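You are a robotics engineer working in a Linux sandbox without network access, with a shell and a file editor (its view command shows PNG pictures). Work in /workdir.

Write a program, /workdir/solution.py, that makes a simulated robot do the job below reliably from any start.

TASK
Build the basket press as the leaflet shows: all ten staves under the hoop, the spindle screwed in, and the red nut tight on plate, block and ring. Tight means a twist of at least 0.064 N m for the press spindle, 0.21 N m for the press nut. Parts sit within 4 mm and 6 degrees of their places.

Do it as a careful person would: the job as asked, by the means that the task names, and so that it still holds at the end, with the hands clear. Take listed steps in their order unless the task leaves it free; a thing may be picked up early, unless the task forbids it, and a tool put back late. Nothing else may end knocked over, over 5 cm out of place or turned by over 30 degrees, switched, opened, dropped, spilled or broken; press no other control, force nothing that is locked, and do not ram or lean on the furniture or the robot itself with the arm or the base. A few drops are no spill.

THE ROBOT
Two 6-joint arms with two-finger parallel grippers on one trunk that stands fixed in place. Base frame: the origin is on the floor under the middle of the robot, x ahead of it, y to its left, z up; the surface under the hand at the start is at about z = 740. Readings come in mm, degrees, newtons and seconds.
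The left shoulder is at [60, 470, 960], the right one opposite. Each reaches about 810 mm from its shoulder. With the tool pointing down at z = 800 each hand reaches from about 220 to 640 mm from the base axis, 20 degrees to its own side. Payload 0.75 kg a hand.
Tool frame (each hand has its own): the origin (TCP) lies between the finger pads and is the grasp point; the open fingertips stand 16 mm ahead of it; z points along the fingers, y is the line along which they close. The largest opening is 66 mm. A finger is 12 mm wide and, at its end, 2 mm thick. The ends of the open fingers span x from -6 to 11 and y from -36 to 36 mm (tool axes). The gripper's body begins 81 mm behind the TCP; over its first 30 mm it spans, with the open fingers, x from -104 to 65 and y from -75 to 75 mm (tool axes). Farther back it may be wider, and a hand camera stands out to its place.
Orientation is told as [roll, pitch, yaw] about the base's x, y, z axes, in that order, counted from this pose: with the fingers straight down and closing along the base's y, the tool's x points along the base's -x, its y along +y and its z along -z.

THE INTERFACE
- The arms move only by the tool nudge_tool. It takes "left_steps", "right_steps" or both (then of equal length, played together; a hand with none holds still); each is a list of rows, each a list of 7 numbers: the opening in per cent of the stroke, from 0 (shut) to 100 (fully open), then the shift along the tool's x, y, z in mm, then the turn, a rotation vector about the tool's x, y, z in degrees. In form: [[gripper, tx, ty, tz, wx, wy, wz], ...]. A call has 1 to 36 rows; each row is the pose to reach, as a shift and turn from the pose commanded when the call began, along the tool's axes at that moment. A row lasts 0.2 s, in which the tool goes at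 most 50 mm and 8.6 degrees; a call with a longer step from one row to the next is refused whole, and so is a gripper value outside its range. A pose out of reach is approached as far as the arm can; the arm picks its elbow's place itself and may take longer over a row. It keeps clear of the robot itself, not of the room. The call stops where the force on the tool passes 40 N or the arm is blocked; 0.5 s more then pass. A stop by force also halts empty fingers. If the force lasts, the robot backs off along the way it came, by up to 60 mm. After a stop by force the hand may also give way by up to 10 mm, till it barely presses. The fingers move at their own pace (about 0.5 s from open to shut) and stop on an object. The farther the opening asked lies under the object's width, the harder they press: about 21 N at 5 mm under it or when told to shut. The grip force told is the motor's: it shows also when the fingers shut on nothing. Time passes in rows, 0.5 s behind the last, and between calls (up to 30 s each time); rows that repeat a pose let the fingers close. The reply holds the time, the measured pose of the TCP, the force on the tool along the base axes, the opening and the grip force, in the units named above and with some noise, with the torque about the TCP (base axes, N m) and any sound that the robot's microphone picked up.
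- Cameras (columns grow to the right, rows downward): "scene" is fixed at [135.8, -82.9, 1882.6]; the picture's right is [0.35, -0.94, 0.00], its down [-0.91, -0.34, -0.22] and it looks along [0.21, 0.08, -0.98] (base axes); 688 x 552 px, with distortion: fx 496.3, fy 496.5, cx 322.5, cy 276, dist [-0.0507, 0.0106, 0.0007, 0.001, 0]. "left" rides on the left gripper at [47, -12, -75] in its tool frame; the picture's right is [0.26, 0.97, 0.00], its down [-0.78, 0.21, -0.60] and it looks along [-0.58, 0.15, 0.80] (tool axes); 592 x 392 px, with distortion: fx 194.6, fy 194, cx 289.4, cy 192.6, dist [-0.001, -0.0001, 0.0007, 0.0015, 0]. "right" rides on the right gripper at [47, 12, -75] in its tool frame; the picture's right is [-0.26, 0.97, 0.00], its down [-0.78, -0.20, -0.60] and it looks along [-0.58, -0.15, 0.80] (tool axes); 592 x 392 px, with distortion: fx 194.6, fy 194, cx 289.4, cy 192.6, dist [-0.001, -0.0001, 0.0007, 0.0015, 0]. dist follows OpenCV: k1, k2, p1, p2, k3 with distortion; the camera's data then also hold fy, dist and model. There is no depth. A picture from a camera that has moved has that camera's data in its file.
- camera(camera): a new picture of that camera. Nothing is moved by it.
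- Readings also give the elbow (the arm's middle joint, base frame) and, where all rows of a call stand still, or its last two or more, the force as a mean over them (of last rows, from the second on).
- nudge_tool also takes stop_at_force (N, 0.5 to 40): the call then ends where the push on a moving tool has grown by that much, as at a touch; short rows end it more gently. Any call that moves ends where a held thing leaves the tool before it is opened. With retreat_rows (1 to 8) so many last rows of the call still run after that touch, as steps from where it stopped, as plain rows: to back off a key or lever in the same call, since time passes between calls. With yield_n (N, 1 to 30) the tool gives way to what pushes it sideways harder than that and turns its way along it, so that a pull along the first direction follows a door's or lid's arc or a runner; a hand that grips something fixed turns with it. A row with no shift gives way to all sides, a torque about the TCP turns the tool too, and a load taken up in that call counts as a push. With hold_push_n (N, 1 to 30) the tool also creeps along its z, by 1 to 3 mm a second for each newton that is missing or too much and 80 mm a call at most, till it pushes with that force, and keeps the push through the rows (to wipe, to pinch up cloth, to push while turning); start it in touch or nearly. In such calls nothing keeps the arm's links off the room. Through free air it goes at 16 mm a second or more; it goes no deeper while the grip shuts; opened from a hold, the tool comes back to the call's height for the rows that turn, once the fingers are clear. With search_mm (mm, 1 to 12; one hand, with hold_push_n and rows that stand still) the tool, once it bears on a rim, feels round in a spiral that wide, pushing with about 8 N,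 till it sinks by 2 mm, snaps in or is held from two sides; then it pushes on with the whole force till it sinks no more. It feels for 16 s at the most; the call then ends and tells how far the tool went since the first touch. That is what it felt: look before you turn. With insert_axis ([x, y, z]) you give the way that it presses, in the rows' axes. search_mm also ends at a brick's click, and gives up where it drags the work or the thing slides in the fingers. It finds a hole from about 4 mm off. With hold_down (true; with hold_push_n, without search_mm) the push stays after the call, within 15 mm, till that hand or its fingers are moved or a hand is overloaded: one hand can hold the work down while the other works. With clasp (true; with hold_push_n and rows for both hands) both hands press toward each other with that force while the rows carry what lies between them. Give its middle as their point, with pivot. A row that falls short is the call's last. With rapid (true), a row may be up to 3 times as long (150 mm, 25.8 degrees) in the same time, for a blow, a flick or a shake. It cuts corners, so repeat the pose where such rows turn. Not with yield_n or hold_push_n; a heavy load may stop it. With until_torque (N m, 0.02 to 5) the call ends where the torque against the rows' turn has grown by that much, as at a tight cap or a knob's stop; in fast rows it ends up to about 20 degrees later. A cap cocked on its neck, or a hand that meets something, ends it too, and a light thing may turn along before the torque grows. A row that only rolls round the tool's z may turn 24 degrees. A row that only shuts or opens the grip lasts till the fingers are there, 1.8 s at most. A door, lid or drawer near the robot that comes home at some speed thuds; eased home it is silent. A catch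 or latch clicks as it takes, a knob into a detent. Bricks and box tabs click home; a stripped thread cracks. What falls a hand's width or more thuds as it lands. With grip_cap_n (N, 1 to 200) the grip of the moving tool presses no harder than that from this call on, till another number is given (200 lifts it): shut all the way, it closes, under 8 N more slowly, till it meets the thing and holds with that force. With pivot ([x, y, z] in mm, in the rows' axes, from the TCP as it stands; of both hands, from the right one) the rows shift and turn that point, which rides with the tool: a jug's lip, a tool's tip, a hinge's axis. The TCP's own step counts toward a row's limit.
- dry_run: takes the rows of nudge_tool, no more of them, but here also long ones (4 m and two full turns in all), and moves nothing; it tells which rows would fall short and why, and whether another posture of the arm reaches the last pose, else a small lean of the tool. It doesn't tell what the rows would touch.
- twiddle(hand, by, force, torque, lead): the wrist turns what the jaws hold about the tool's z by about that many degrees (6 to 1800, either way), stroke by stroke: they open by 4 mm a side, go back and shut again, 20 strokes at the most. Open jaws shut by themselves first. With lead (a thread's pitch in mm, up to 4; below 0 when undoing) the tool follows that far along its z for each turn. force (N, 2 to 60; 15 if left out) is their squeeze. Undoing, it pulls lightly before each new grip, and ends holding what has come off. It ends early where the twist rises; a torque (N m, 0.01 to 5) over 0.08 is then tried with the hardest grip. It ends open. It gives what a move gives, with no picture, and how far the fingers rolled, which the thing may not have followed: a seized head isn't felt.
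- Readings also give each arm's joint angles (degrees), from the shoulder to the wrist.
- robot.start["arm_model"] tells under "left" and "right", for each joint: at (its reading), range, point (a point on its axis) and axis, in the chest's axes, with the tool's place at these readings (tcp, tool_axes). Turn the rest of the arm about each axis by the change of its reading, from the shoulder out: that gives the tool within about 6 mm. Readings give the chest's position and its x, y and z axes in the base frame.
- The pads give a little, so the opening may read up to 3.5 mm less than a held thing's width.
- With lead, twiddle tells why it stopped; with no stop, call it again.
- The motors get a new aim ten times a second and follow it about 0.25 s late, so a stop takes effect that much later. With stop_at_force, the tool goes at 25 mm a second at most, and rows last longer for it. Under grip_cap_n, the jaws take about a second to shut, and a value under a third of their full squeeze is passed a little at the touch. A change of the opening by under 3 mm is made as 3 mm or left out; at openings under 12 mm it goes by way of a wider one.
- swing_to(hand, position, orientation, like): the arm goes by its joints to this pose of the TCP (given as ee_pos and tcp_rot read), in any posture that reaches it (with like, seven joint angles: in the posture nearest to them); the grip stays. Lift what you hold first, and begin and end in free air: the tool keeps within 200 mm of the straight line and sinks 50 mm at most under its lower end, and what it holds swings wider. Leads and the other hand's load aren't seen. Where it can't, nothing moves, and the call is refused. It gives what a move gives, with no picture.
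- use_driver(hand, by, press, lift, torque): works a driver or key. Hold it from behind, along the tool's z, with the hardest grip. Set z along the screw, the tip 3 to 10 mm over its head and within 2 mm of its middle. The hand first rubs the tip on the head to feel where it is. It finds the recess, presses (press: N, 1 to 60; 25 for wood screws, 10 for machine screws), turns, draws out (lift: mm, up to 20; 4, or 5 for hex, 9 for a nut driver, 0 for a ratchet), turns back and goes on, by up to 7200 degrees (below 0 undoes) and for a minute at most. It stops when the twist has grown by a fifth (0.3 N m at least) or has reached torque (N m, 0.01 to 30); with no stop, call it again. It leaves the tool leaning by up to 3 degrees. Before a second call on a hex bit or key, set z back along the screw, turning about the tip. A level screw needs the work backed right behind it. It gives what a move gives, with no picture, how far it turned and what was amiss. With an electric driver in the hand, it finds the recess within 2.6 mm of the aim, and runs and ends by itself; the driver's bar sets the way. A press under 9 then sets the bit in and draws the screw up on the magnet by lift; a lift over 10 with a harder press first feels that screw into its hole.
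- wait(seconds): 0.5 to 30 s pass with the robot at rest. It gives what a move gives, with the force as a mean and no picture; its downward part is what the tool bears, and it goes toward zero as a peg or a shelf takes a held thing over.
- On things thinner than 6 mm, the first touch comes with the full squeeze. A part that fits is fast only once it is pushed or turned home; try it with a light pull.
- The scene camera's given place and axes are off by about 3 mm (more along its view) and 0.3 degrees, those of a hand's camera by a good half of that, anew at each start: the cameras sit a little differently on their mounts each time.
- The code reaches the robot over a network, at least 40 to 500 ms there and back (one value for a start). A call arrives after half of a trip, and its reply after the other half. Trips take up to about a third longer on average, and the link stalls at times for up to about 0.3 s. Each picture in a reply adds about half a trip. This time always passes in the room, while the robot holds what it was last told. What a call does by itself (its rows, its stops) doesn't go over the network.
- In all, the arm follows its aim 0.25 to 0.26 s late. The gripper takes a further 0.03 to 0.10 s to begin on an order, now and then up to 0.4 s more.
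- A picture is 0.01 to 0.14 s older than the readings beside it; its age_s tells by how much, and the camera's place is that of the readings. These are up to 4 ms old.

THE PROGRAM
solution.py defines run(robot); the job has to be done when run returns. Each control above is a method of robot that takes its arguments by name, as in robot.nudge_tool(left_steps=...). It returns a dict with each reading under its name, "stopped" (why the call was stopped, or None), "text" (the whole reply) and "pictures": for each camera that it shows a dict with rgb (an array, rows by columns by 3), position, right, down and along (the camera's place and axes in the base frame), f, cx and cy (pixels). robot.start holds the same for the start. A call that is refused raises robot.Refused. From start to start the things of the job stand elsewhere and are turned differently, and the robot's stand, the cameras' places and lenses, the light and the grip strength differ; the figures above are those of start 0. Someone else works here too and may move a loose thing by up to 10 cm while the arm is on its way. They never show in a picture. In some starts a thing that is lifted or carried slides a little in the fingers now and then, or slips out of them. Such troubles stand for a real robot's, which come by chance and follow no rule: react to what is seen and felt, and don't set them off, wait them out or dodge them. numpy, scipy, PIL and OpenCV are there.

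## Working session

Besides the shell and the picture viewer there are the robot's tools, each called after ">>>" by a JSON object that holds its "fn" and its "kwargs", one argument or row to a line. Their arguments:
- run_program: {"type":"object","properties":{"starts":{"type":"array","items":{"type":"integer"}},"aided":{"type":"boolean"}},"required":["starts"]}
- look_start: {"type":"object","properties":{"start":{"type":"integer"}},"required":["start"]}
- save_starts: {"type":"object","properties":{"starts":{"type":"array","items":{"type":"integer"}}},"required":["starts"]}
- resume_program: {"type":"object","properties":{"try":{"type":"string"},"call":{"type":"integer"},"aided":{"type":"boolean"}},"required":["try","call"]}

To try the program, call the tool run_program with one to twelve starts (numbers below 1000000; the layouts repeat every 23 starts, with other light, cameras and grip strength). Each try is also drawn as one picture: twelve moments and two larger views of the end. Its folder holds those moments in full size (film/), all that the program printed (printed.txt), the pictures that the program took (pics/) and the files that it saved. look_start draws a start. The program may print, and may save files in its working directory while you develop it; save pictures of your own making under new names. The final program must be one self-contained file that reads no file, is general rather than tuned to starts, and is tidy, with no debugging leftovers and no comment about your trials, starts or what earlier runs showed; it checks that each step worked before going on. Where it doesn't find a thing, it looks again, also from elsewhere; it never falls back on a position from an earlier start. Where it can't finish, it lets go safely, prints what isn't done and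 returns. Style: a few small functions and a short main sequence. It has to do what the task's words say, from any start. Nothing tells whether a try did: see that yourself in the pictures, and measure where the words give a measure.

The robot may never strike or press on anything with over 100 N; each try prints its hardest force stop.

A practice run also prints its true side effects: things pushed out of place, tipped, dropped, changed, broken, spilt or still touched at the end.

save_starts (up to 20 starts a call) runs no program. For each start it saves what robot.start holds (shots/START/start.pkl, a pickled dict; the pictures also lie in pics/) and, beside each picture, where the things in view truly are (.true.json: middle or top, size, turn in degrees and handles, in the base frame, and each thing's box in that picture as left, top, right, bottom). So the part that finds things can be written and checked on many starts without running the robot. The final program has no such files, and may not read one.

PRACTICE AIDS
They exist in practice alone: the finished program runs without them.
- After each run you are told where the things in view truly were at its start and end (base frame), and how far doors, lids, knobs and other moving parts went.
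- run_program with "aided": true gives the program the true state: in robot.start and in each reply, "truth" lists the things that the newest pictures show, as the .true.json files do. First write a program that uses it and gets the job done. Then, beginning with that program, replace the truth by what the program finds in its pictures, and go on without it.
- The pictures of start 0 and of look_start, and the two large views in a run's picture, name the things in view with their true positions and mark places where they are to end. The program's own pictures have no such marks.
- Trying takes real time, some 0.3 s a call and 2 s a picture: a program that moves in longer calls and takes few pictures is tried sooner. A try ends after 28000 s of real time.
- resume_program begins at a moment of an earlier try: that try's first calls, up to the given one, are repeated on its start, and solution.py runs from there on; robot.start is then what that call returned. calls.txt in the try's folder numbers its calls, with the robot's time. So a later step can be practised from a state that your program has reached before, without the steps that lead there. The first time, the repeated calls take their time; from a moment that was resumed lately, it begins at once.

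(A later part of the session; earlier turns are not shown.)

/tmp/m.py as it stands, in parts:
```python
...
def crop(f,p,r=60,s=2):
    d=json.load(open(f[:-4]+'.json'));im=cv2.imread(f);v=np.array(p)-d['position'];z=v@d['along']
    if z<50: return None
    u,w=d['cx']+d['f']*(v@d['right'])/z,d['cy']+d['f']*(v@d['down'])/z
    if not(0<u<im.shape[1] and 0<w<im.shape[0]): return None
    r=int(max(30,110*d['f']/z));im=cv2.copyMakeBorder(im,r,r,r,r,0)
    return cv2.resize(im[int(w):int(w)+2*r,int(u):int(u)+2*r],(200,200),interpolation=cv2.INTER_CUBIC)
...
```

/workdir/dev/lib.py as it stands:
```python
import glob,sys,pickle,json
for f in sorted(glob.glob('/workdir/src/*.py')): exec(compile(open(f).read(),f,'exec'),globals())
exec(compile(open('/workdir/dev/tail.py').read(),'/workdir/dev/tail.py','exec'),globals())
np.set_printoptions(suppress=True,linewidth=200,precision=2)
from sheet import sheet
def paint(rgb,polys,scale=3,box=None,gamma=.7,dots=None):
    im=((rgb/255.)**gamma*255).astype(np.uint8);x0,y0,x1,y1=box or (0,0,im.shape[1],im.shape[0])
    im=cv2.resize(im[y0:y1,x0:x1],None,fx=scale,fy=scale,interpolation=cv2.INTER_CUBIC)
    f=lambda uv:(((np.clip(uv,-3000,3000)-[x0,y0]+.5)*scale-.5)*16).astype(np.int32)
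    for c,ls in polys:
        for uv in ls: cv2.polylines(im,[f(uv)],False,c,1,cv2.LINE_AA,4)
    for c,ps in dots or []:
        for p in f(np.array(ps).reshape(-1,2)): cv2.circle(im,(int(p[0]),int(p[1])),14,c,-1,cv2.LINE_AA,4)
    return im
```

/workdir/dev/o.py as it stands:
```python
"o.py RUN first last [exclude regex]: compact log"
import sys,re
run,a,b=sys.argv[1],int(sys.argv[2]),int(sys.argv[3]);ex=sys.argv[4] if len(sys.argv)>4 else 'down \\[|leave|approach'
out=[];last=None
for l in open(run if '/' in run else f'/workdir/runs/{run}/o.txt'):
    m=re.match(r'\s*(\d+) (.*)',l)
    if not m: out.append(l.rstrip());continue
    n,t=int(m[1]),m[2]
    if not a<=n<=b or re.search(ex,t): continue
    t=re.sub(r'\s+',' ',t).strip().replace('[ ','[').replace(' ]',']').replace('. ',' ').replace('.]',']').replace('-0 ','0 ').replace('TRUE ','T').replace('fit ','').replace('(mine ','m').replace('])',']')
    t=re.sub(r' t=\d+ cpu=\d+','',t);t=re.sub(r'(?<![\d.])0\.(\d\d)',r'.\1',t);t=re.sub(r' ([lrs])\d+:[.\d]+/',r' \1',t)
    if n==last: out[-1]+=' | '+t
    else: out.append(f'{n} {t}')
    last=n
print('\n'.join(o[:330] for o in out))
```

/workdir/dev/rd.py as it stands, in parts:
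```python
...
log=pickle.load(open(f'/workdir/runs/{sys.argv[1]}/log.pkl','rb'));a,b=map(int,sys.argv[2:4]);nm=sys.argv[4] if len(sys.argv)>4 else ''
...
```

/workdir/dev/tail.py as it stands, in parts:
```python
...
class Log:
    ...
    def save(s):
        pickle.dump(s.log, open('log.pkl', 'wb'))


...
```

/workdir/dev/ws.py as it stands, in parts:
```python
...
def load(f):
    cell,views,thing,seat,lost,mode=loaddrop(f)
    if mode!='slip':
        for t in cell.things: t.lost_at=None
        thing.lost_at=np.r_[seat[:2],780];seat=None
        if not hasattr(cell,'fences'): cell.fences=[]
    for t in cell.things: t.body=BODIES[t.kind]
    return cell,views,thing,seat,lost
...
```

```bash
cd /workdir; cat src/g_recover.py src/h_screw.py src/i_main.py
```

```text
# ---------------------------------------------------------------- after a mishap

ON_HOOP = radians(24)             # the lean of a spindle that has toppled inside the basket
PROOF = {'stave': (.68, .55), 'spindle': (.6, .48)}       # shares of the edges that end a first and a second search


def lose(thing):
    if thing.lost_at is None:
        thing.lost_at = np.r_[thing.middle()[:2], TABLE + 40]
    thing.put(NOWHERE, ON_TABLE)


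def let_go(cell, arm):
    """Opens the fingers a little and draws them out. Where a part that they held has got to is not known."""
    if arm.held:
        lose(arm.held)
    arm.held = None
    if arm.opening == 0:
        arm.grip(arm.width + 10)
    leave(cell, arm)


def put_away(cell, arm):
    """Sets down what the hand holds in the easiest free place, else where it belongs, else by feel on the table."""
    thing = arm.held

    def effort(seat):
        return best_end(cell, arm, seat).cost + 10 * (seat.parent is cell.the('base'))

    with suppress(Trouble):
        show(cell, arm)
    for seat in sorted(stopovers(cell, thing.kind), key=effort)[:2] + [cell.work.seat] * (cell.work.seat is not OFFER):
        with suppress(Trouble):
            if arm.held and arm.width > EMPTY:
                place(cell, arm, seat)
    if arm.held and arm.width > EMPTY:
        ends = [best_end(cell, arm, seat, thing.grip.tool) for seat in table_spots(cell, thing.kind)]
        if not any(end.poses for end in ends):
            raise Trouble(f'no room to put the {thing.kind} down')
        low, high = min(ends, key=lambda end: end.cost).poses
        approach(cell, arm, high, 12)
        descend(arm, (low @ thing.local())[:3, 3] - 12 * UP, TABLE + 20)


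def free_hands(cell):
    for arm in sorted(cell.arms, key=lambda arm: arm.held is not None):
        if arm.held and arm.width > EMPTY and (cell.work.seat is OFFER or not cell.work.seat.under(arm.held)):
            put_away(cell, arm)
        let_go(cell, arm)


def resting_places(cell, thing, seat, views):
    """Where a lost part may be, as arguments of put: in a seat close by, or, if it is long, anyhow."""
    winged = thing.kind == 'nut'
    sigma = np.multiply(IN_SEAT[thing.kind], (1, 1, 5, 3, 1, 20 if winged else 1))
    for spot in [seat] + stopovers(cell, thing.kind):
        if spot.parent and norm((spot.pose()[:3, 3] - thing.lost_at)[:2]) < 60:
            for angle in radians(range(0, 180, 20 if winged else 180)):
                thing.depth = spot.mouth
                yield spot.local @ flat(0, 0, 0, angle), sigma, spot.parent
    floor = cell.the('base').pose() @ flat(0, 0, FLOOR - 3)
    if thing.kind == 'spindle' and norm((floor[:3, 3] - thing.lost_at)[:2]) < 60:
        for T in (floor @ flat(0, 0, 0, angle) @ pose(rot(1, ON_HOOP)) for angle in evenly(24)):
            yield T, (1.5, 4, 3, 4, 4, .1), None, T @ pose(p=(0, 0, 112))
    if thing.kind in FALLEN_GRIPS:
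        thing.put(NOWHERE, ON_TABLE)
        for T in islice(toppled(cell, thing, views), 6):
            yield T @ pose(p=-thing.body.middle), (2.5, 2.5, .5, .3, .3, 2), None, pose(p=T[:3, 3])


def search(cell, thing, seat):
    """Looks for a lost part around the place where it was last, and then around the likeliest place."""
    views, target = [], thing.lost_at
    for needed in PROOF.get(thing.kind, [.55]):
        views += look_around(cell, target)
        share = guess(views, thing, resting_places(cell, thing, seat, views))
        say('  searched %.2f' % share, thing.parent and thing.parent.kind, thing.middle(), thing.pose()[2, :3], truth(cell, thing))  #dbg
        if share > needed:
            if thing.kind == 'spindle' and abs(thing.pose()[2, 2]) < .5:
                tell_ends(views, thing)
            thing.lost_at, thing.depth = None, thing.depth if thing.parent else 0
            return
        target = thing.middle() if share > SEEN else target
        lose(thing)
    if thing.kind not in FALLEN_GRIPS:
        survey(cell, [thing])
        thing.lost_at, thing.depth = None, 0


def recover(cell):
    """Frees the hands, and makes sure where the part in work is and what it stands in."""
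    free_hands(cell)
    if cell.work:
        thing, seat = cell.work
        if thing.lost_at is None:
            stand = thing.parent or thing
            views = inspect(cell, [thing, stand])
            if stand.kind not in ('base', *FALLEN_GRIPS) and refit(views, cell.kit(stand), [stand]) < SEEN + .1:
                survey(cell, [stand])
            elif refit(views, [thing], [thing]) < SEEN + .1:
                lose(thing)
        if thing.lost_at is not None:
            search(cell, thing, seat)
        cell.work = None
# ---------------------------------------------------------------- screwing

PITCH = 2.
SPINDLE_TWIST = .064                                  # N m
NUT_PUSH = 10.                                        # N on a wing, which makes .38 N m
SPINDLE_HOME, NUT_HOME = FLOOR - 10, FLOOR + 120      # heights of their feet over the table when tight
NUT_PLAY = (.3, .3, 1, .2, .2, 12)                     # how well its place is known after a stroke
CRANK, WING = 38., 17.5                               # where a finger pushes on a wing: radius and height
ABOVE = 42.                                           # how high the fingers are lifted to pass over the wings
FIRST, LAST = radians(275), radians(45)               # bearings between which a stroke on the nut runs


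def axle_seat(cell, height, mouth=0, drops=(0,), sweep=0):
    return Seat(cell.the('base'), flat(0, 0, FLOOR + height), evenly(24), mouth, drops, radians(sweep))


def height_of(cell, thing):
    return (inv(cell.the('base').pose()) @ thing.pose())[2, 3]


def widest_stroke(cell, spindle):
    """Hand, grip and directions of the fingers (falling) for the longest stroke on the spindle."""
    best, foot = (-np.inf,), spindle.pose()[:3, 3]
    for arm in cell.arms:
        space, ahead = Space(cell, arm, other_at_rest(cell, arm)), heading(foot - SHOULDER[arm.side])
        for grip in GRIPS['spindle']:
            angles = []
            for angle in ahead + radians(np.arange(90, -91, -5)):
                q = arm.link.solve(flat(*foot, angle) @ grip.tool)
                angles = angles[-20:] + [angle] if strain(q) < 12 and space.gap(q, grip.spread, 6) > 5 else []
                merit, middle = len(angles) - grip.cost / 2, flat(*foot, (angles or [0])[len(angles) // 2]) @ grip.tool
                if merit > best[0] and (not angles or space.way_out(middle, grip.spread, 45) is not None):
                    best = merit, arm, grip, angles
    if len(best[3]) < 7:
        raise Trouble('neither hand can turn the spindle')
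    return best[1:]


def screw_spindle(cell, spindle):
    """Turns the spindle stroke by stroke till it is down and the jaws slip on it."""
    arm, grip, angles = widest_stroke(cell, spindle)
    say('strokes', arm.side, len(angles) * 5 - 5, describe(Plan(0, arm, grip, None, None)), now(cell))  #dbg
    base, middle, due = cell.the('base'), angles[len(angles) // 2], (height_of(cell, spindle) - SPINDLE_HOME) / PITCH
    angles, twists = np.linspace(angles[0], angles[-1], len(angles) // 3 + 1), []

    def tool(angle):
        return flat(*spindle.pose()[:3, 3], angle) @ grip.tool

    def direction():
        return middle + (heading((arm.link.pose() @ inv(grip.tool))[:, 0]) - middle + pi) % (2 * pi) - pi

    reach_for(cell, arm, spindle, inv(spindle.pose()) @ tool(middle), grip.spread)
    while not twists or due > .5 or due > -1.7 and min(twists[-2:]) < np.median(twists) + SPINDLE_TWIST:
        arm.trace([tool(angle) for angle in angles[::-1] if angle > direction()] or [tool(angles[0])])
        arm.settle(np.zeros(3), tool(angles[0])[:3, 3], 2.5)
        close_on(arm, grip, 'spindle')
        first = direction()
        arm.trace([tool(angle) for angle in angles[1:]])
        due -= (first - direction()) / (2 * pi)
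        spindle.put(flat(0, 0, SPINDLE_HOME + PITCH * max(due, 0)), IN_SEAT['spindle'], base)
        twists.append(arm.torque[2])
        say('  stroke %.2f' % due, arm.width, arm.force, arm.torque, truth(cell, spindle))  #dbg
        arm.grip(grip.spread)
    arm.trace([tool(angle) for angle in angles[::-1] if angle < middle] + [tool(middle)])
    leave(cell, arm)
    confirm(cell, spindle, axle_seat(cell, SPINDLE_HOME - FLOOR), 0, [arm])


class Crank(namedtuple('Crank', 'arm ahead tilt')):
    """A way to push the nut's wings round with shut fingers. Bearings count from the direction ahead."""

    def tool(self, nut, bearing, lift=0.):
        azimuth = self.ahead + np.interp(bearing, (LAST, FIRST), radians([-22, 28]))
        at = nut.pose()[:3, 3] + rot(2, self.ahead + bearing) @ (CRANK, 0, lift)
        return pose(p=at) @ pinch(azimuth, self.tilt + self.tilt / 8 * cos(bearing), 0, WING)

    def bearing(self, nut):
        """Where the fingers cross the height of the wings."""
        tool = self.arm.link.pose()
        at = tf(tool @ inv(pinch(heading(tool[:, 2]), np.arccos(-tool[2, 2]), 0, WING)), np.zeros(3))
        return (heading(at - nut.pose()[:3, 3]) - self.ahead) % (2 * pi)


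def best_crank(cell, nut):
    best, least, lifts = None, np.inf, (NUT_HOME - height_of(cell, nut), ABOVE)
    for arm in cell.arms:
        space = Space(cell, arm, other_at_rest(cell, arm), [nut])
        for turn, tilt in product(range(-30, 31, 10), range(15, 66, 5)):
            crank = Crank(arm, heading(nut.pose()[:3, 3] - SHOULDER[arm.side]) + radians(turn), radians(tilt))
            postures = [arm.link.solve(crank.tool(nut, b, lift)) for b in np.linspace(LAST, FIRST, 9) for lift in lifts]
            cost = max(map(strain, postures)) + ((tilt - 25) / 8) ** 2
            if cost < least and min(space.gap(q, 0, 5) for q in postures[::2]) > 3:
                best, least = crank, cost
    if best is None:
        raise Trouble('neither hand can turn the nut')
    return best


def push_wing(crank, nut, bearings, drag):
    """Pushes on step by step, and straight ahead where the nut holds the fingers back. Returns whether it is tight.

    drag gathers, by bearing, the push that the joints' friction feigns while the nut turns freely.
    """
    arm, push = crank.arm, 0
    try:
        for bearing in bearings:
            arm.trace([crank.tool(nut, bearing + radians(a)) for a in (7.5, 0)])
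            for _ in range(12):
                at = crank.bearing(nut)
                onward = -rot(2, crank.ahead + at)[:, 1]
                if at < bearing + radians(10):
                    drag[bearing] = min(drag.get(bearing, np.inf), -arm.force @ onward)
                    break
                push = max(push, -arm.force @ onward - np.interp(at, *zip(*sorted(drag.items()))))
                say('  push %.0f lag %.0f %.1f net %.1f' % (np.degrees(bearing), np.degrees(at - bearing), -arm.force @ onward, push), truth(arm.cell, nut))  #dbg
                if push > NUT_PUSH:
                    return True
                if at < bearing + radians(20):
                    break
                arm.shift(7 * onward)
    except Trouble:
        if push < .75 * NUT_PUSH:
            raise
        return True
    return False


def find_wing(cell, crank, nut):
    """Looks at the nut. Returns the bearing at which the fingers go down behind a wing, and the way left to screw."""
    base = cell.the('base')
    places = [(nut.local() @ flat(0, 0, 0, a), NUT_PLAY, base) for a in radians(range(0, 180, 20))]
    if guess(sight(cell, [crank.arm], base, nut)[0], nut, places, .65) < SEEN:
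        raise Trouble('the nut is not where it was')
    entry = FIRST - (FIRST - radians(40) + crank.ahead - heading(nut.pose()[:, 0])) % pi
    say('  entry %.0f height %.1f' % (np.degrees(entry), height_of(cell, nut) - NUT_HOME), truth(cell, nut))  #dbg
    return entry, height_of(cell, nut) - NUT_HOME


def screw_nut(cell, nut):
    """Pushes the nut's wings round, half a turn a stroke, till it is down and tight."""
    crank, base, tight = best_crank(cell, nut), cell.the('base'), False
    arm, steps, drag = crank.arm, np.arange(LAST, FIRST, radians(15))[::-1], {0: 7., 2 * pi: 7.}
    say('crank', arm.side, np.degrees(crank[1:]), now(cell))  #dbg
    park(cell, cell.other(arm))
    leave(cell, arm)
    arm.grip(0)
    approach(cell, arm, crank.tool(nut, LAST, ABOVE), 6)
    arm.line(crank.tool(nut, LAST, ABOVE))
    for _ in range(24):
        entry, height = find_wing(cell, crank, nut)
        loose, bearings = height > 3.5, steps[steps < entry - .05]
        if tight and not loose:
            return
        arm.trace([crank.tool(nut, bearing, ABOVE) for bearing in np.linspace(LAST, entry, 9)]
                  + [crank.tool(nut, entry, lift) for lift in np.linspace(ABOVE, 0, 4)[1:]])
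        if loose:
            arm.trace([crank.tool(nut, bearing) for bearing in bearings[:-1]])
        tight = push_wing(crank, nut, bearings[-1:] if loose else bearings, drag)
        finger = crank.bearing(nut)
        back = min(finger + .25, FIRST)
        arm.trace([crank.tool(nut, back, lift) for lift in np.linspace(0, ABOVE, 4)]
                  + [crank.tool(nut, bearing, ABOVE) for bearing in np.linspace(back, LAST, 9) if tight])
        yaw = crank.ahead + finger - radians(18) - heading(base.pose()[:, 0])
        nut.put(flat(0, 0, NUT_HOME + max(height - PITCH / 2, 0), yaw), NUT_PLAY, base)
    raise Trouble('the nut is not tight')
# ---------------------------------------------------------------- the job

PATIENCE = 6                      # mishaps in a row after which a step is given up


def set_staves(cell, pockets):
    """Fills these pockets in the order that leaves most room for the last ones."""
    staves = [t for t in cell.every('stave') if t not in cell.fitted]
    order, left = [], [k for k in pockets if not any(map(pocket(cell, k).under, cell.fitted))]

    def cost_as_last(k):
        fences = cell.fences
        cell.fences = fences + [(BODIES['stave'], pocket(cell, j).pose()) for j in left if j != k]
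        costs = [choose(cell, [], pocket(cell, k), GRIPS['stave'], [arm]).cost + 12 * far[arm] for arm in cell.arms]
        cell.fences = fences
        return min(costs)

    far = {arm: choose(cell, staves, None, GRIPS['stave'], [arm]).cost > 20 for arm in cell.arms}
    while left:
        order.insert(0, min(left, key=cost_as_last))
        left.remove(order[0])
    for k in order:
        say('POCKET', k, mark(cell))  #dbg
        install(cell, 'stave', pocket(cell, k))


def hoop_seat(cell):
    return Seat(cell.the('base'), flat(0, 0, FLOOR + 85, radians(-72)), evenly(10), 15, (2, 5, 8))


def centre_hoop(cell, limit):
    """The staves have play in their pockets; shifts the hoop to the middle if they lean."""
    hoop, seat = cell.the('hoop'), hoop_seat(cell)

    def unsettle():
        for thing in cell.fitted:
            thing.loosen(1)

    for _ in range(4):
        if norm(hoop.local()[:2, 3]) < limit:
            return
        _, arm, grip, take, _ = choose(cell, [hoop], None, GRIPS['hoop'], cell.arms)
        if arm is None:
            break
        reach_for(cell, arm, *take.choice, grip.spread)
        eyes = [arm] + post(cell, cell.other(arm), [hoop], [arm.q])
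        close_on(arm, grip, 'hoop')
        for _ in range(4):
            unsettle()
            sight(cell, eyes, seat.parent)
            miss = (seat.pose() - hoop.pose())[:3, 3] * (1, 1, 0)
            say('  centring', miss, arm.force, truth(cell, hoop))  #dbg
            if norm(miss) < 1:
                break
            arm.settle(np.zeros(3), arm.link.pose()[:3, 3] + .8 * miss)
        arm.grip(grip.spread)
        leave(cell, arm)
        unsettle()
        confirm(cell, hoop, seat, 0, eyes)
    if norm(hoop.local()[:2, 3]) > 4:
        print('The hoop may sit too far off the middle.')


def look_over(cell):
    """Looks at the finished press, and puts the hoop right if it has shifted."""
    base = cell.the('base')
    for thing in cell.fitted:
        thing.loosen(.5)
    if refit(inspect(cell, [cell.the('hoop'), base]), cell.kit(base), [arm.link for arm in cell.arms]) < SEEN - .1:
        raise Trouble('the press does not look as it should')
    say('  hoop', cell.the('hoop').local()[:3, 3], truth(cell, cell.the('hoop')))  #dbg
    centre_hoop(cell, 3)


STEPS = {
    'finding the parts': find_parts,
    'the first five staves': lambda cell: set_staves(cell, range(5)),
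    'the other five staves': lambda cell: set_staves(cell, range(5, 10)),
    'the hoop': lambda cell: install(cell, 'hoop', hoop_seat(cell)),
    'centring the hoop': lambda cell: centre_hoop(cell, 2.4),
    'starting the spindle': lambda cell: install(cell, 'spindle', axle_seat(cell, -1, 1, (0,), 70)),
    'screwing the spindle in': lambda cell: screw_spindle(cell, cell.the('spindle')),
    'the plate': lambda cell: install(cell, 'plate', axle_seat(cell, 0, 136, (3, 12, 20, 28, 36))),
    'the block': lambda cell: install(cell, 'block', axle_seat(cell, 88, 48, (3, 10, 18))),
    'the ring': lambda cell: install(cell, 'ring', axle_seat(cell, 110, 26, (3, 8))),
    'starting the nut': lambda cell: install(cell, 'nut', axle_seat(cell, 132.5, 3.5, (0,), 45)),
    'tightening the nut': lambda cell: screw_nut(cell, cell.the('nut')),
    'the last look': look_over,
}


def attempt(cell, step):
    """Does a step, going on with it after a mishap for as long as that gets anywhere. Returns whether it is done."""
    mishaps = []
    while mishaps.count(len(cell.fitted)) < PATIENCE:
        try:
            if not cell.__dict__.pop('mended', True): recover(cell)  #dbg
            if mishaps:
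                recover(cell)
            STEPS[step](cell)
            return True
        except Trouble as trouble:
            print(f'Trouble with {step}: {trouble}.')
            say('TROUBLE', trouble, mark(cell))  #dbg
            mishaps.append(len(cell.fitted))
    return False


def stand_down(cell):
    """Sets down what is still held and takes the hands away."""
    with suppress(Trouble):
        free_hands(cell)
    for arm in cell.arms:
        with suppress(Trouble):
            park(cell, arm)


def run(robot):
    cell, undone = Cell(robot), list(STEPS)
    cell, undone = resumed(cell, undone)  #dbg
    say('STEP', undone[0], mark(cell, undone))  #dbg
    while undone and attempt(cell, undone[0]):
        undone.pop(0)
        say('STEP', undone[:1], mark(cell, undone))  #dbg
    stand_down(cell)
    print('Not done: ' + ', '.join(undone) if undone else 'The press is built.')
```

```bash
cd /workdir; ls runs/047_start77/pics/*.png | sed 's/.*\///' | sort -n | tail -6; cat dev/mont.py | head -30
```

```text
1218_right.png
1235_right.png
1252_right.png
1269_right.png
1290_right.png
1295_right.png
import pickle,numpy as np,cv2,json
from PIL import Image
for g in range(4):
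    ims=[]
    for s in range(g*6,g*6+6):
        d=pickle.load(open(f'shots/{s}/start.pkl','rb'))
        im=d['pictures']['scene']['rgb'].copy()
        cv2.putText(im,str(s),(10,30),0,1,(255,255,0),2)
        ims.append(im)
    Image.fromarray(np.vstack([np.hstack(ims[:3]),np.hstack(ims[3:])])).save(f'view/m{g}.png')
for s in range(40):
    d=pickle.load(open(f'shots/{s}/start.pkl','rb'))
    p=d['pictures']['scene']
    print(s,p['position'],p['along'],p['f'],p['rgb'].shape,d['pictures']['left']['f'],d['pictures']['left']['rgb'].shape,d['left_ee_pos'],d['right_ee_pos'],d['arm_model']['left']['point'][1],d['chest position'])
```

```bash
cd /workdir; ls runs/047_start77/pics/*.png | sed 's/.*\///' | sort -n | tail -12 | tr '\n' ' '; python3 - <<'E'
from PIL import Image
import glob
fs=sorted(glob.glob('/workdir/runs/047_start77/pics/*.png'),key=lambda f:int(f.split('/')[-1].split('_')[0]))
a=[Image.open(f) for f in fs[-4:]]
W=Image.new('RGB',(1184,784))
for i,im in enumerate(a): W.paste(im.resize((592,392)),(592*(i%2),392*(i//2)))
W.save('/workdir/view/a.png')
E
grep -n "TROUBLE" runs/047_start7[2478]/o.txt runs/047_start68/o.txt | cut -c1-200
```

```text
1188_right.png 1193_right.png 1198_right.png 1203_right.png 1208_right.png 1213_right.png 1218_right.png 1235_right.png 1252_right.png 1269_right.png 1290_right.png 1295_right.png runs/047_start72/o.txt:734:1013 TROUBLE stopped in row 3 (left hand): the force on the tool passed its limit at 40 N (the readings are from after the stop); the commanded pose is now the measured one 
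runs/047_start77/o.txt:338: 421 TROUBLE the stave does not go into its place t=886 cpu=158
runs/047_start78/o.txt:540: 675 TROUBLE the spindle has turned in the fingers t=1337 cpu=232
runs/047_start78/o.txt:693: 925 TROUBLE the block slipped from the fingers t=1912 cpu=281
runs/047_start68/o.txt:473: 593 TROUBLE the spindle has turned in the fingers t=1172 cpu=198
```

View /workdir/view/a.png

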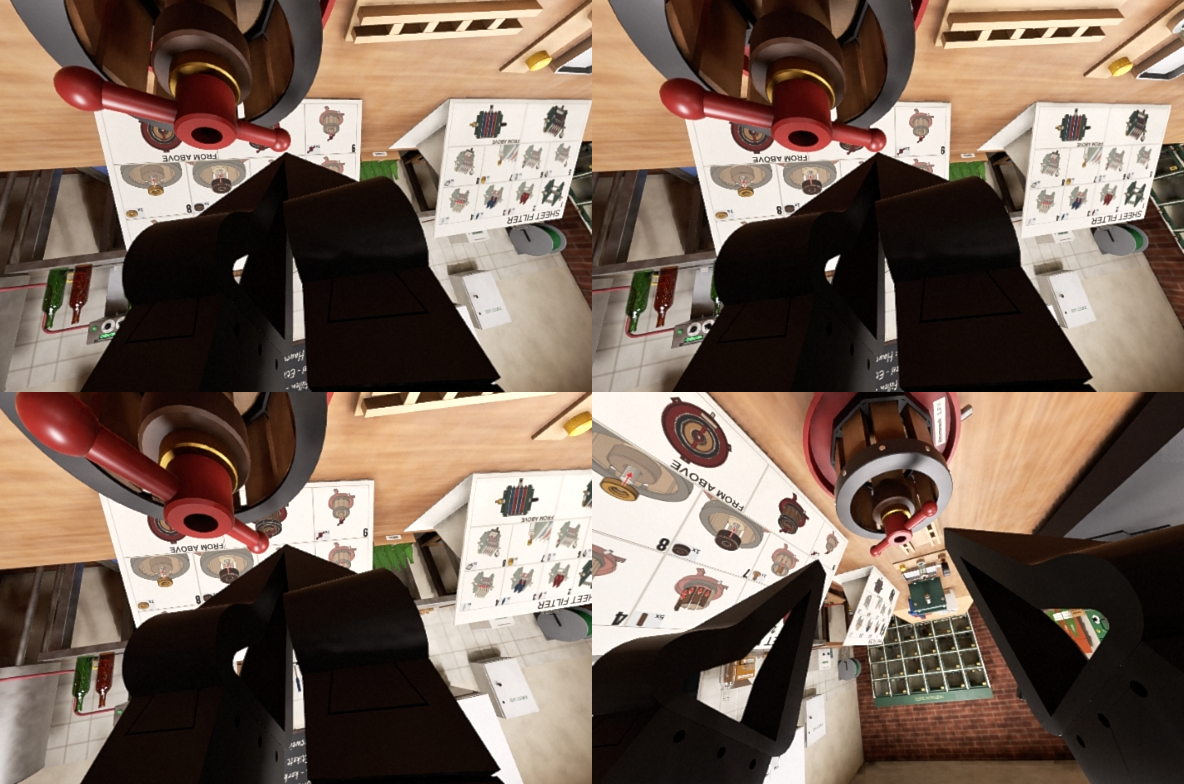

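```bash
cd /workdir; python3 - <<'E'
from PIL import Image
im=Image.open('/workdir/runs/047_start77/pics/1295_right.png').crop((200,0,400,180)).resize((800,720),Image.LANCZOS)
im.save('/workdir/view/a.png')
E
python3 dev/o.py 047_start77 340 455 'leave|approach|down' | cut -c1-260
```

```text
340 base 6 .82* r336 | stave 1 .87* r64 | align [-3.4 2.1 -2.3 0.1 1 0.3]
344 base 6 .82* r340 | stave 1 .87* r64 | align [0.8 0.9 0.7 0.2 1.1 0.3]
353 wiggled [4.5 -2.5 14.2 -0.7 -1.2 -0] [7 3.7 3.2]
354 base 6 .82* r348 | stave 1 .40* .81* r62 | height 15.9 owed 8.9
358 base 6 .84* r330 | stave 1 .85* r63 | align [-3.9 2.4 -3.2 0.1 1 -0.4]
362 base 6 .80* r338 | stave 1 .79* r63 | align [-0.3 0.4 0.4 0.2 1.3 -0.3]
370 wiggled [3.7 -2.6 14.3 -0.5 -1.2 -0.1] [5.3 3.3 4.7]
371 base 6 .82* r346 | stave 1 .69* .81* r59 | height 15.8 owed 9.9
375 base 6 .82* r337 | stave 1 .82* r63 | align [-3.8 1.4 -3.9 -0.3 1.7 -0.3]
378 base 6 .78* r352 | stave 1 .78* r64 | align [0.8 1.1 -0.5 -0.2 1.7 -0.3]
385 wiggled [3.9 -3.4 14 -0.6 -1.2 -0.3] [7.3 3.4 4.3]
386 base 6 .85* r347 | stave 1 .71* .86* r59 | height 15.9 owed 8.9
390 base 6 .83* r319 | stave 1 .85* r61 | align [-4.2 2.4 -2.4 0 1.4 -0.2]
393 base 6 .82* r332 | stave 1 .82* r61 | align [-1 2.6 -0.3 0.1 1.6 -0.2]
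400 wiggled [4.8 -0.4 14.4 -0.2 -1.2 -0.3] [4.5 2.8 5.3]
401 base 6 .86* r346 | stave 1 .61* .79* r58 | height 15.9 owed 9.4
405 base 6 .83* r327 | stave 1 .84* r59 | align [-3.9 1 -3.4 -0.3 1.5 -0.4]
409 base 6 .80* r345 | stave 1 .83* r59 | align [-0.3 0.8 0.2 -0.2 1.6 -0.2]
418 wiggled [4.6 -2.8 13.8 -0.5 -1.3 0] [6.1 2.3 3.6]
419 base 6 .84* r341 | stave 1 .82* r52 | height 14.9 owed 8.8
421 TROUBLE the stave does not go into its place
427 base 18 .73* r458 l689 | stave 1 .89* r57 | stave 1 .77* l60 | shown [-0.4 0.3 -2.1 0.6 -4.6 -0.4]
431 base 6 .80* r346 | stave 1 .79* r57
433 base 6 .80* r351 | stave 1 .79* r57 | align [-1 -0.1 -0.4 -0.1 0.1 0.1]
445 base 6 .83* r323 | stave 1 .30* .84* r45 | height 1.0 owed 9.8
449 base 6 .80* r337 | guess stave .80* .82 | placed [0 0.3 0 -0.5 0 0.1]
453 stave 1 .86* r46 | POCKET 9 | plan stave R3/w10/t30/z97/d0 to seat
```

View /workdir/view/a.png

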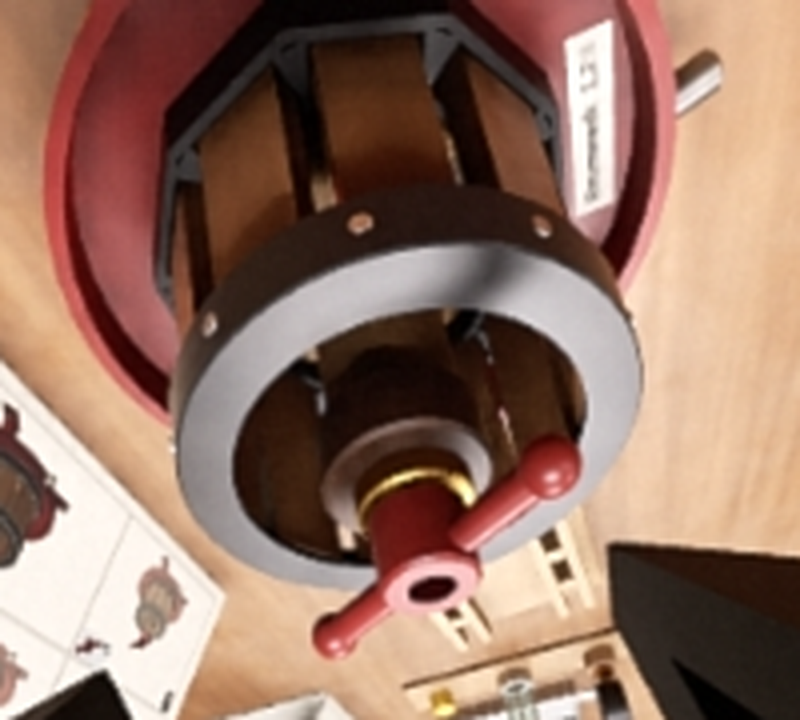

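```bash
cd /workdir; grep -n "limit\|stopped" runs/047_start7[24]/calls.txt | cut -c1-220; python3 dev/o.py 047_start72 960 1069 'leave|approach' | cut -c1-230
```

```text
960 base 16 .85* l155 | guess nut .86* | entry 245 height 1.5
977 base 16 .83* l161 | guess nut .88* | entry 245 height 0.5
992 push 45 lag 12 10.6 net 5.9
994 base 16 .85* l179 | guess nut .89* | entry 256 height -0.2
997 push 225 lag 13 7.9 net 2.1
998 push 210 lag 22 8.4 net 2.8
999 push 210 lag 17 9.5 net 4.3
1000 push 195 lag 31 4.9 net 4.3
1001 push 195 lag 29 10.7 net 5.6
1002 push 195 lag 24 11.7 net 7.0
1003 push 195 lag 20 12.6 net 8.1
1004 push 180 lag 39 -0.6 net 8.1
1005 push 180 lag 39 7.7 net 8.1
1006 push 180 lag 37 12.1 net 8.1
1007 push 180 lag 32 12.3 net 8.1
1008 push 180 lag 28 12.6 net 8.6
1009 push 180 lag 25 13.2 net 9.5
1010 push 180 lag 22 13.0 net 9.6
1011 push 180 lag 18 11.2 net 9.6
1012 REPLY nudge_tool stopped in row 3 (left hand): the force on the tool passed its limit at 46 N (the readings are from after the stop); the commanded pose is now the measured one []
1013 REPLY nudge_tool stopped in row 3 (left hand): the force on the tool passed its limit at 40 N (the readings are from after the stop); the commanded pose is now the measured one [] | TROUBLE stopped in row 3 (left hand): the f
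1015 crank left [-42.1 35]
1019 base 16 .89* l152 | guess nut .91* | entry 241 height -0.3
1023 push 195 lag 23 8.7 net 1.0
1024 push 195 lag 19 10.3 net 2.0
1025 push 180 lag 34 4.8 net 2.0
1026 push 180 lag 33 11.9 net 3.4
1027 push 180 lag 30 12.4 net 3.6
1028 push 180 lag 27 11.7 net 3.6
1029 push 180 lag 25 13.5 net 4.7
1030 push 180 lag 22 13.7 net 4.9
1031 push 180 lag 21 13.2 net 4.9
1043 base 16 .80* l199 | guess nut .84* | entry 235 height -0.1
1047 push 195 lag 19 7.8 net 2.1
1048 push 180 lag 33 9.7 net 4.0
1049 push 180 lag 29 10.4 net 4.6
1050 push 180 lag 27 10.6 net 4.8
1051 push 180 lag 25 10.9 net 5.1
1052 push 180 lag 23 12.5 net 6.8
1053 push 180 lag 21 13.2 net 7.6
1054 push 180 lag 19 14.3 net 8.6
1055 push 165 lag 42 -1.2 net 8.6
1056 push 165 lag 43 3.0 net 8.6
1057 push 165 lag 42 8.7 net 8.6
1058 push 165 lag 42 11.6 net 8.6
1059 push 165 lag 40 13.9 net 8.6
1060 push 165 lag 37 14.7 net 9.0
1061 push 165 lag 35 16.2 net 10.6
1063 base 16 .91* l169 | guess nut .89* | entry 228 height -0.3 | STEP ['the last look']
1068 base 17 .77* l382 | hoop [0 -0.3 125.9] | STEP []
1069 END
```

```bash
cd /workdir; cat dev/rd.py; python3 - <<'E'
import pickle
for s in (72,74):
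    L=pickle.load(open(f'/workdir/runs/047_start{s}/log.pkl','rb'))
    print(type(L),len(L), type(L[5]), (L[5].keys() if isinstance(L[5],dict) else [type(x) for x in L[5]]))
E
```

```text
"rd.py RUN first last [name]: readings and the truth of the nearest thing"
import sys,pickle,numpy as np
log=pickle.load(open(f'/workdir/runs/{sys.argv[1]}/log.pkl','rb'));a,b=map(int,sys.argv[2:4]);nm=sys.argv[4] if len(sys.argv)>4 else ''
for n,name,k,r in log:
    if a<=n<=b and name!='camera' and 'refused' not in r:
        s='left' if 'left_steps' in k else 'right';rows=k.get(s+'_steps',[]);p=np.array(r[s+'_ee_pos'])
        T=[t for t in r.get('truth') or [] if nm in t['name']];t=min(T,key=lambda t:np.linalg.norm(p-t['centre'])) if T else None
        print(n,s[0],len(rows),'t%.0f'%r['time'],p.round().astype(int).tolist(),'w',r[s+'_gripper_width'],'g',r[s+'_finger_force'],'F',np.round(r[s+'_contact_force']).astype(int).tolist(),t and (t['name'].split()[-1],[int(c) for c in t['centre']],int(t['yaw']),t['tilt']),(r['stopped'] or '')[:60])
<class 'list'> 1069 <class 'tuple'> [<class 'int'>, <class 'str'>, <class 'dict'>, <class 'dict'>]
<class 'list'> 1186 <class 'tuple'> [<class 'int'>, <class 'str'>, <class 'dict'>, <class 'dict'>]
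```

```bash
cd /workdir; python3 dev/rd.py 047_start72 1003 1016; python3 dev/rd.py 047_start72 1030 1044;  python3 dev/o.py 047_start72 1031 1043 'xxxx' | cut -c1-200; grep -n "REPLY" runs/047_start74/o.txt | cut -c1-200; python3 - <<'E'
import pickle
L=pickle.load(open(f'/workdir/runs/047_start72/log.pkl','rb'))
for n,name,k,r in L:
    if n in (1011,1012,1013): print(n,k.get('left_steps'),r['left_wrist_torque'],r['text'][:400])
E
```

```text
1003 l 1 t1962 [484, 35, 927] w 0.0 g 22.3 F [2, -13, 0] None 
1004 l 2 t1963 [489, 31, 928] w 0.0 g 22.9 F [-10, 1, 3] None 
1005 l 1 t1964 [489, 31, 928] w 0.0 g 22.6 F [-2, -8, 3] None 
1006 l 1 t1965 [488, 33, 928] w 0.0 g 23.0 F [1, -12, 2] None 
1007 l 1 t1966 [488, 38, 929] w 0.0 g 22.8 F [2, -13, 1] None 
1008 l 1 t1967 [487, 42, 929] w 0.0 g 22.9 F [1, -13, -1] None 
1009 l 1 t1968 [486, 46, 929] w 0.0 g 22.6 F [1, -14, 1] None 
1010 l 1 t1968 [486, 49, 930] w 0.0 g 22.7 F [0, -14, 0] None 
1011 l 1 t1969 [485, 54, 928] w 0.0 g 22.6 F [-5, -10, 2] None 
1012 l 3 t1971 [485, 50, 926] w 0.0 g 0.0 F [0, -2, 1] None stopped in row 3 (left hand): the force on the tool passed i
1013 l 14 t1972 [483, 39, 919] w 0.0 g 0.1 F [4, -3, -1] None stopped in row 3 (left hand): the force on the tool passed i
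1014 l 3 t1974 [480, 39, 917] w 9.9 g 0.1 F [2, -4, -1] None 
1015 l 3 t1975 [456, 68, 927] w 9.9 g 0.2 F [4, -4, 0] None 
1016 l 3 t1979 [455, 69, 927] w 0.0 g 26.1 F [2, -2, -2] None 
1030 l 1 t2002 [489, 49, 933] w 0.0 g 25.2 F [1, -15, 0] None 
1031 l 1 t2003 [487, 51, 932] w 0.0 g 26.0 F [-2, -13, 0] None 
1032 l 1 t2004 [494, 66, 927] w 0.0 g 26.1 F [0, -7, -1] None 
1033 l 3 t2005 [525, 66, 926] w 0.0 g 26.0 F [-3, 2, 0] None 
1034 l 2 t2006 [534, 70, 926] w 0.0 g 26.2 F [-3, 2, 0] None 
1035 l 2 t2007 [542, 74, 923] w 0.0 g 25.8 F [-3, 2, 0] None 
1036 l 2 t2008 [552, 73, 924] w 0.0 g 25.6 F [-3, 1, 1] None 
1037 l 2 t2010 [562, 70, 923] w 0.0 g 25.2 F [-4, 3, 0] None 
1038 l 2 t2011 [570, 64, 924] w 0.0 g 25.6 F [-3, 3, 0] None 
1039 l 2 t2012 [576, 56, 924] w 0.0 g 26.1 F [-5, 3, 1] None 
1040 l 2 t2013 [579, 46, 922] w 0.0 g 26.0 F [-4, 3, 0] None 
1041 l 2 t2014 [580, 36, 922] w 0.0 g 25.7 F [-6, 4, 0] None 
1042 l 4 t2016 [578, 52, 966] w 0.0 g 25.9 F [1, -1, -2] None 
1044 l 12 t2020 [509, 24, 928] w 0.0 g 26.0 F [0, 0, 1] None 
1031 push 180 lag 21 13.2 net 4.9
1043 base 16 .80* l199 | guess nut .84* | entry 235 height -0.1
804:1178   REPLY nudge_tool stopped in row 1 (right hand): the force on the tool passed its limit at 41 N (the readings are from after the stop); the commanded pose is now the measured one []
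1011 [[0.0, 1.8733075482169852, 6.658890915492691, -1.0723295227502945, 0.0, 0.0, 0.0]] [-0.04, 0.03, -0.09] time: 1969.4
left_ee_pos: [485.3, 54.4, 928.0]
left_tcp_rot: [2.5, -36.8, -44.9]
left_contact_force: [-4.9, -10.1, 1.5]
left_wrist_torque: [-0.04, 0.03, -0.09]
left_gripper_width: 0.0
left_finger_force: 22.6
left_joint angles: [45.3, 28.4, 0.0, 82.6, -5.2, 32.3, 4.7]
left_elbow: [197.1, 331.0, 1194.9]
right_ee_pos: [270.3, -401.5, 1090.9]
right_tcp_rot: [-0.2, -0.6, -0.1]
right_contact_force: [0.5
1012 [[0.0, -5.0932954872457685, -19.001556722046644, 12.927422855056989, 0.25085, 0.78246, 0.68248], [0.0, -10.186590974491423, -38.00311344409323, 25.85484571011392, 0.50169, 1.56492, 1.36496], [0.0, -12.859525463246541, -34.11276369924286, 26.990727017586607, 1.66593, 0.87283, 2.72726]] [-0.08, 0.13, -0.03] time: 1970.6
left_ee_pos: [484.9, 50.5, 926.2]
left_tcp_rot: [1.9, -34.5, -42.6]
left_contact_force: [-0.4, -2.1, 0.6]
left_wrist_torque: [-0.08, 0.13, -0.03]
left_gripper_width: 0.0
left_finger_force: 0.0
left_joint angles: [45.9, 30.0, 0.0, 79.4, -6.4, 36.6, 7.9]
left_elbow: [199.9, 325.1, 1190.0]
right_ee_pos: [270.3, -401.6, 1090.9]
right_tcp_rot: [-0.2, -0.6, -0.1]
right_contact_force: [0.1, 
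1013 [[0.0, -8.896731744791623, -1.1237865562445677, 11.86823344000561, -3.96905, -0.99502, -4.03232], [0.0, -17.793463489583132, -2.2475731124890785, 23.73646688001145, -7.9381, -1.99004, -8.06464], [0.0, -37.74243134548158, -1.7612146749121393, -3.8952653893094293, -7.53247, -3.70784, -8.35508], [0.0, -45.52599929547182, -0.9898636001213958, -15.605815414865333, -7.62458, -3.72321, -8.42082], [0.0, -53.295026585548044, -0.22051162383712608, -27.31714193240566, -7.71592, -3.73677, -8.49174], [0.0, -53.295026585548044, -0.22051162383712608, -27.31714193240566, -7.71592, -3.73677, -8.49174], [0.0, -44.450398767795946, 15.804003070883425, -26.668916250973098, -5.31729, -2.72039, -4.75676], [0.0, -43.08972164138379, 30.126554208334085, -26.47644676535276, -2.95394, -2.54016, -0.91717], [0.0, -40.36976090962389, 43.41899509349895, -9.954680462641136, -0.57004, -1.95155, 2.9198], [0.0, -46.92668147240374, 54.598336821271516, -4.295368351594334, 1.89362, -3.00723, 6.614], [0.0, -54.17349600229579, 61.21029170936231, 3.359902909073867, 4.6534, -3.92219, 10.23652], [0.0, -64.60950847269532, 63.055180133251156, 11.619885744945691, 7.46553, -5.65731, 13.73282], [0.0, -74.88190379181174, 59.66648435005027, 19.619971843939766, 10.41894, -7.37316, 17.12502], [0.0, -83.59241369913218, 51.501771977348085, 26.32748342131424, 13.47069, -8.82402, 20.44967]] [0.08, 0.03, 0.04] time: 1971.9
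left_ee_pos: [482.7, 39.4, 919.3]
left_tcp_rot: [2.2, -33.9, -36.9]
left_contact_force: [3.9, -3.4, -1.2]
left_wrist_torque: [0.08, 0.03, 0.04]
left_gripper_width: 0.0
left_finger_force: 0.1
left_joint angles: [48.4, 32.4, 0.0, 76.3, -13.6, 39.1, 20.2]
left_elbow: [199.9, 312.0, 1181.2]
right_ee_pos: [270.3, -401.6, 1090.9]
right_tcp_rot: [-0.2, -0.6, -0.1]
right_contact_force: [0.2, 
```

```bash
cd /workdir; grep -n -A8 "^def pinch" src/*.py; python3 dev/rd.py 047_start74 1165 1186;  python3 dev/o.py 047_start74 1160 1186 'xxxx' | cut -c1-200; cat dev/y10.py
```

```text
src/e_plan.py:125:def pinch(azimuth, tilt, low, level, y=0.):
src/e_plan.py-126-    """Tool pose whose finger ends reach down to low and lie squarely on the part's axis at the height level."""
src/e_plan.py-127-    slope, rise, R = np.tan(abs(tilt)) + 1e-6, level - low, leaning(azimuth, tilt)
src/e_plan.py-128-    behind, ahead = min(rise * slope, 14), np.clip(min(rise / slope, 14 / cos(tilt) - rise * slope), 0, 14)
src/e_plan.py-129-    forward = np.copysign(1, tilt) * np.array([cos(azimuth), sin(azimuth), 0])
src/e_plan.py-130-    return pose(R, (0, y, low) - forward * (ahead - behind) / 2 - R @ (PAD[int(tilt >= 0)], 0, TIP))
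src/e_plan.py-131-
src/e_plan.py-132-
src/e_plan.py-133-def family(width, spread, low, level, cost=0., azimuth=0, y=0., tilts=range(-60, 81, 10)):
1165 r 1 t2407 [574, -48, 918] w 0.0 g 19.1 F [1, -4, 2] None 
1166 r 1 t2408 [573, -47, 916] w 0.0 g 19.4 F [4, -3, 4] None 
1167 r 1 t2409 [572, -47, 916] w 0.0 g 19.7 F [8, 0, 4] None 
1168 r 1 t2410 [572, -47, 916] w 0.0 g 19.3 F [14, 3, 3] None 
1169 r 1 t2411 [570, -48, 916] w 0.0 g 19.8 F [13, 0, 3] None 
1170 r 1 t2412 [568, -48, 916] w 0.0 g 19.9 F [13, -1, 3] None 
1171 r 1 t2413 [559, -39, 915] w 0.0 g 18.8 F [11, -2, 3] None 
1172 r 2 t2414 [567, -34, 917] w 0.0 g 20.0 F [-8, -11, 3] None 
1173 r 1 t2415 [567, -34, 916] w 0.0 g 20.2 F [-10, -13, 3] None 
1174 r 1 t2416 [567, -34, 916] w 0.0 g 19.5 F [-13, -16, 4] None 
1175 r 1 t2417 [567, -34, 916] w 0.0 g 19.6 F [-14, -20, 4] None 
1176 r 1 t2418 [567, -33, 916] w 0.0 g 19.8 F [-19, -24, 8] None 
1177 r 1 t2419 [567, -33, 916] w 0.0 g 19.2 F [-22, -28, 8] None 
1178 r 1 t2420 [568, -34, 917] w 0.0 g 0.1 F [1, 1, 0] None stopped in row 1 (right hand): the force on the tool passed 
1179 r 14 t2424 [591, 24, 954] w 0.0 g 0.2 F [-4, -5, 1] None 
1181 r 36 t2433 [326, -381, 1092] w 0.0 g 0.1 F [3, 1, 1] None 
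1182 r 4 t2434 [271, -399, 1088] w 0.0 g 0.1 F [1, 1, 1] None 
1183 r 3 t2436 [269, -399, 1088] w 65.8 g 0.2 F [1, 1, 0] None 
1184 r 32 t2445 [568, -122, 1013] w 65.8 g 0.0 F [-4, -2, 0] None 
1186 r 32 t2453 [270, -400, 1090] w 65.8 g 0.0 F [3, 1, 2] None 
1160 push 195 lag 17 7.0 net 2.6
1161 push 180 lag 30 7.3 net 3.0
1162 push 180 lag 22 6.6 net 3.0
1163 push 180 lag 18 6.1 net 3.0
1164 push 165 lag 32 2.1 net 3.0
1165 push 165 lag 33 3.1 net 3.0
1166 push 165 lag 30 4.6 net 3.0
1167 push 165 lag 30 6.9 net 3.5
1168 push 165 lag 29 9.4 net 6.1
1169 push 165 lag 28 10.1 net 7.1
1170 push 165 lag 27 11.4 net 8.4
1172 push 150 lag 25 4.3 net 8.4
1173 push 150 lag 25 4.9 net 8.4
1174 push 150 lag 25 5.6 net 8.4
1175 push 150 lag 25 8.3 net 8.4
1176 push 150 lag 25 9.0 net 8.4
1177 push 150 lag 25 10.5 net 9.7
1178 REPLY nudge_tool stopped in row 1 (right hand): the force on the tool passed its limit at 41 N (the readings are from after the stop); the commanded pose is now the measured one []
1180 base 16 .66* .66 r170 | guess nut .75* | entry 194 height -0.0 | STEP ['the last look']
1185 base 17 .71* .71 r374 | hoop [0 0.8 126.2] | STEP []
1186 END
import glob,re,sys,numpy as np
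for f in sorted(sum([glob.glob('/workdir/runs/%s*/o.txt'%a) for a in sys.argv[2:]],[])):
    kind=None;d=[]
    for l in open(f):
        if m:=re.search(r'plan (\w+) (\S+)',l): kind,pl=m[1],m[2]
        if 'align' in l: d=[]
        if m:=re.search(r'down \[(.*?)\] (\S+)',l): d.append([float(x) for x in m[1].split()]+[float(m[2])])
        if kind==sys.argv[1] and 'pulled' in l:
            a=re.findall(r'\[(.*?)\]',l);t=re.search(r'tilt (\S+)',l)
            print(f.split('/')[-2][-2:],pl[0]+pl.split('/')[2],'rise',a[0].split()[2],'Fz',a[1].split()[2],'tilt',t and t[1],' '.join('%.0f,%.0f,%.1f'%tuple(x[:3]) for x in d[-4:]),'owed',d and d[-1][3])
```

```bash
cd /workdir; cat dev/scenes.py | head -30; ls runs/047_start74/ck* runs/047_start72/ck* | tail -50 | tr '\n' ' ' | sed 's/runs.047_start//g'; grep -h crank runs/047_start7[24]/o.txt
```

```text
"random scenes with one fallen stave, built on checkpoints"
from lib import *
import lib,re
register()
RUNS=['037_start24','037_start25','037_start27','037_start28','037_start29','037_start32','037_start34','037_start35']
def load(run,n):
    cell=pickle.load(open('/workdir/runs/%s/ck%04d.pkl'%(run,n),'rb'))
    for t in cell.things: t.body=BODIES[t.kind]
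    cell.robot=types.SimpleNamespace(start=pickle.load(open('/workdir/runs/%s/start.pkl'%run,'rb')),time=0,truth=[])
    return cell
def scene(seed):
    rng=np.random.default_rng(seed);run=RUNS[seed%len(RUNS)]
    marks=[(int(m[1]),int(m[2])) for l in open('/workdir/runs/%s/o.txt'%run) if (m:=re.match(r'\s*(\d+) POCKET (\d)',l))]
    n,k=marks[rng.integers(len(marks))];cell=load(run,n)
    for arm in cell.arms: arm.link.q=REST[arm.side].copy();arm.opening=arm.width=OPEN
    free=[t for t in cell.every('stave') if t not in cell.fitted];thing=free[rng.integers(len(free))]
    a,b=thing.pose()[:3,3],pocket(cell,k).pose()[:3,3];others=[t for t in cell.things if t is not thing]
    while True:
        at=a+(b-a)*rng.uniform(0,1)+rng.normal(size=3)*65;edge=rng.random()<.35
        R=rot(2,rng.uniform(0,2*pi))@rot(1,pi/2)@rot(2,0 if edge else pi/2)
        floor=TABLE+10*(rng.random()<.3)
        T=pose(R,(at[0],at[1],floor+(14 if edge else 5)))@pose(p=(0,0,-50))
        d=[min(t.body.distance(tf(inv(t.pose())@T,thing.body.cloud),5),thing.body.distance(tf(inv(T)@t.pose(),t.body.cloud),5)) for t in others]
        rack=cell.the('rack');mid=tf(inv(rack.pose()),tf(T,(0,0,50)))
        if min(d)>-.8 and (floor==TABLE or abs(mid[0])<112 and abs(mid[1])<65) and at[0]<cell.the('leaflet').pose()[0,3]+10: break
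    thing.put(T,ON_TABLE);thing.depth=0
    return cell,thing,pocket(cell,k),'%d %s/%d k%d %s%s (%.0f,%.0f) yaw %.0f'%(seed,run[-2:],n,k,'edge' if edge else 'flat','R'*int(floor>TABLE),*thing.middle()[:2],np.degrees(heading(T[:,2]))%180)
72/ck0000.pkl 72/ck0044.pkl 72/ck0086.pkl 72/ck0119.pkl 72/ck0158.pkl 72/ck0188.pkl 72/ck0228.pkl 72/ck0316.pkl 72/ck0402.pkl 72/ck0439.pkl 72/ck0481.pkl 72/ck0521.pkl 72/ck0567.pkl 72/ck0611.pkl 72/ck0702.pkl 72/ck0757.pkl 72/ck0797.pkl 72/ck0838.pkl 72/ck0881.pkl 72/ck1013.pkl 72/ck1063.pkl 72/ck1068.pkl 74/ck0000.pkl 74/ck0045.pkl 74/ck0137.pkl 74/ck0184.pkl 74/ck0218.pkl 74/ck0256.pkl 74/ck0294.pkl 74/ck0381.pkl 74/ck0466.pkl 74/ck0541.pkl 74/ck0580.pkl 74/ck0622.pkl 74/ck0667.pkl 74/ck0713.pkl 74/ck0849.pkl 74/ck0894.pkl 74/ck0931.pkl 74/ck0970.pkl 74/ck1054.pkl 74/ck1180.pkl 74/ck1185.pkl  881 crank left [-42.1  40. ] t=1765 cpu=238
1015 crank left [-42.1  35. ] t=1975 cpu=249
1054 crank right [40.5 55. ] t=2220 cpu=322
```

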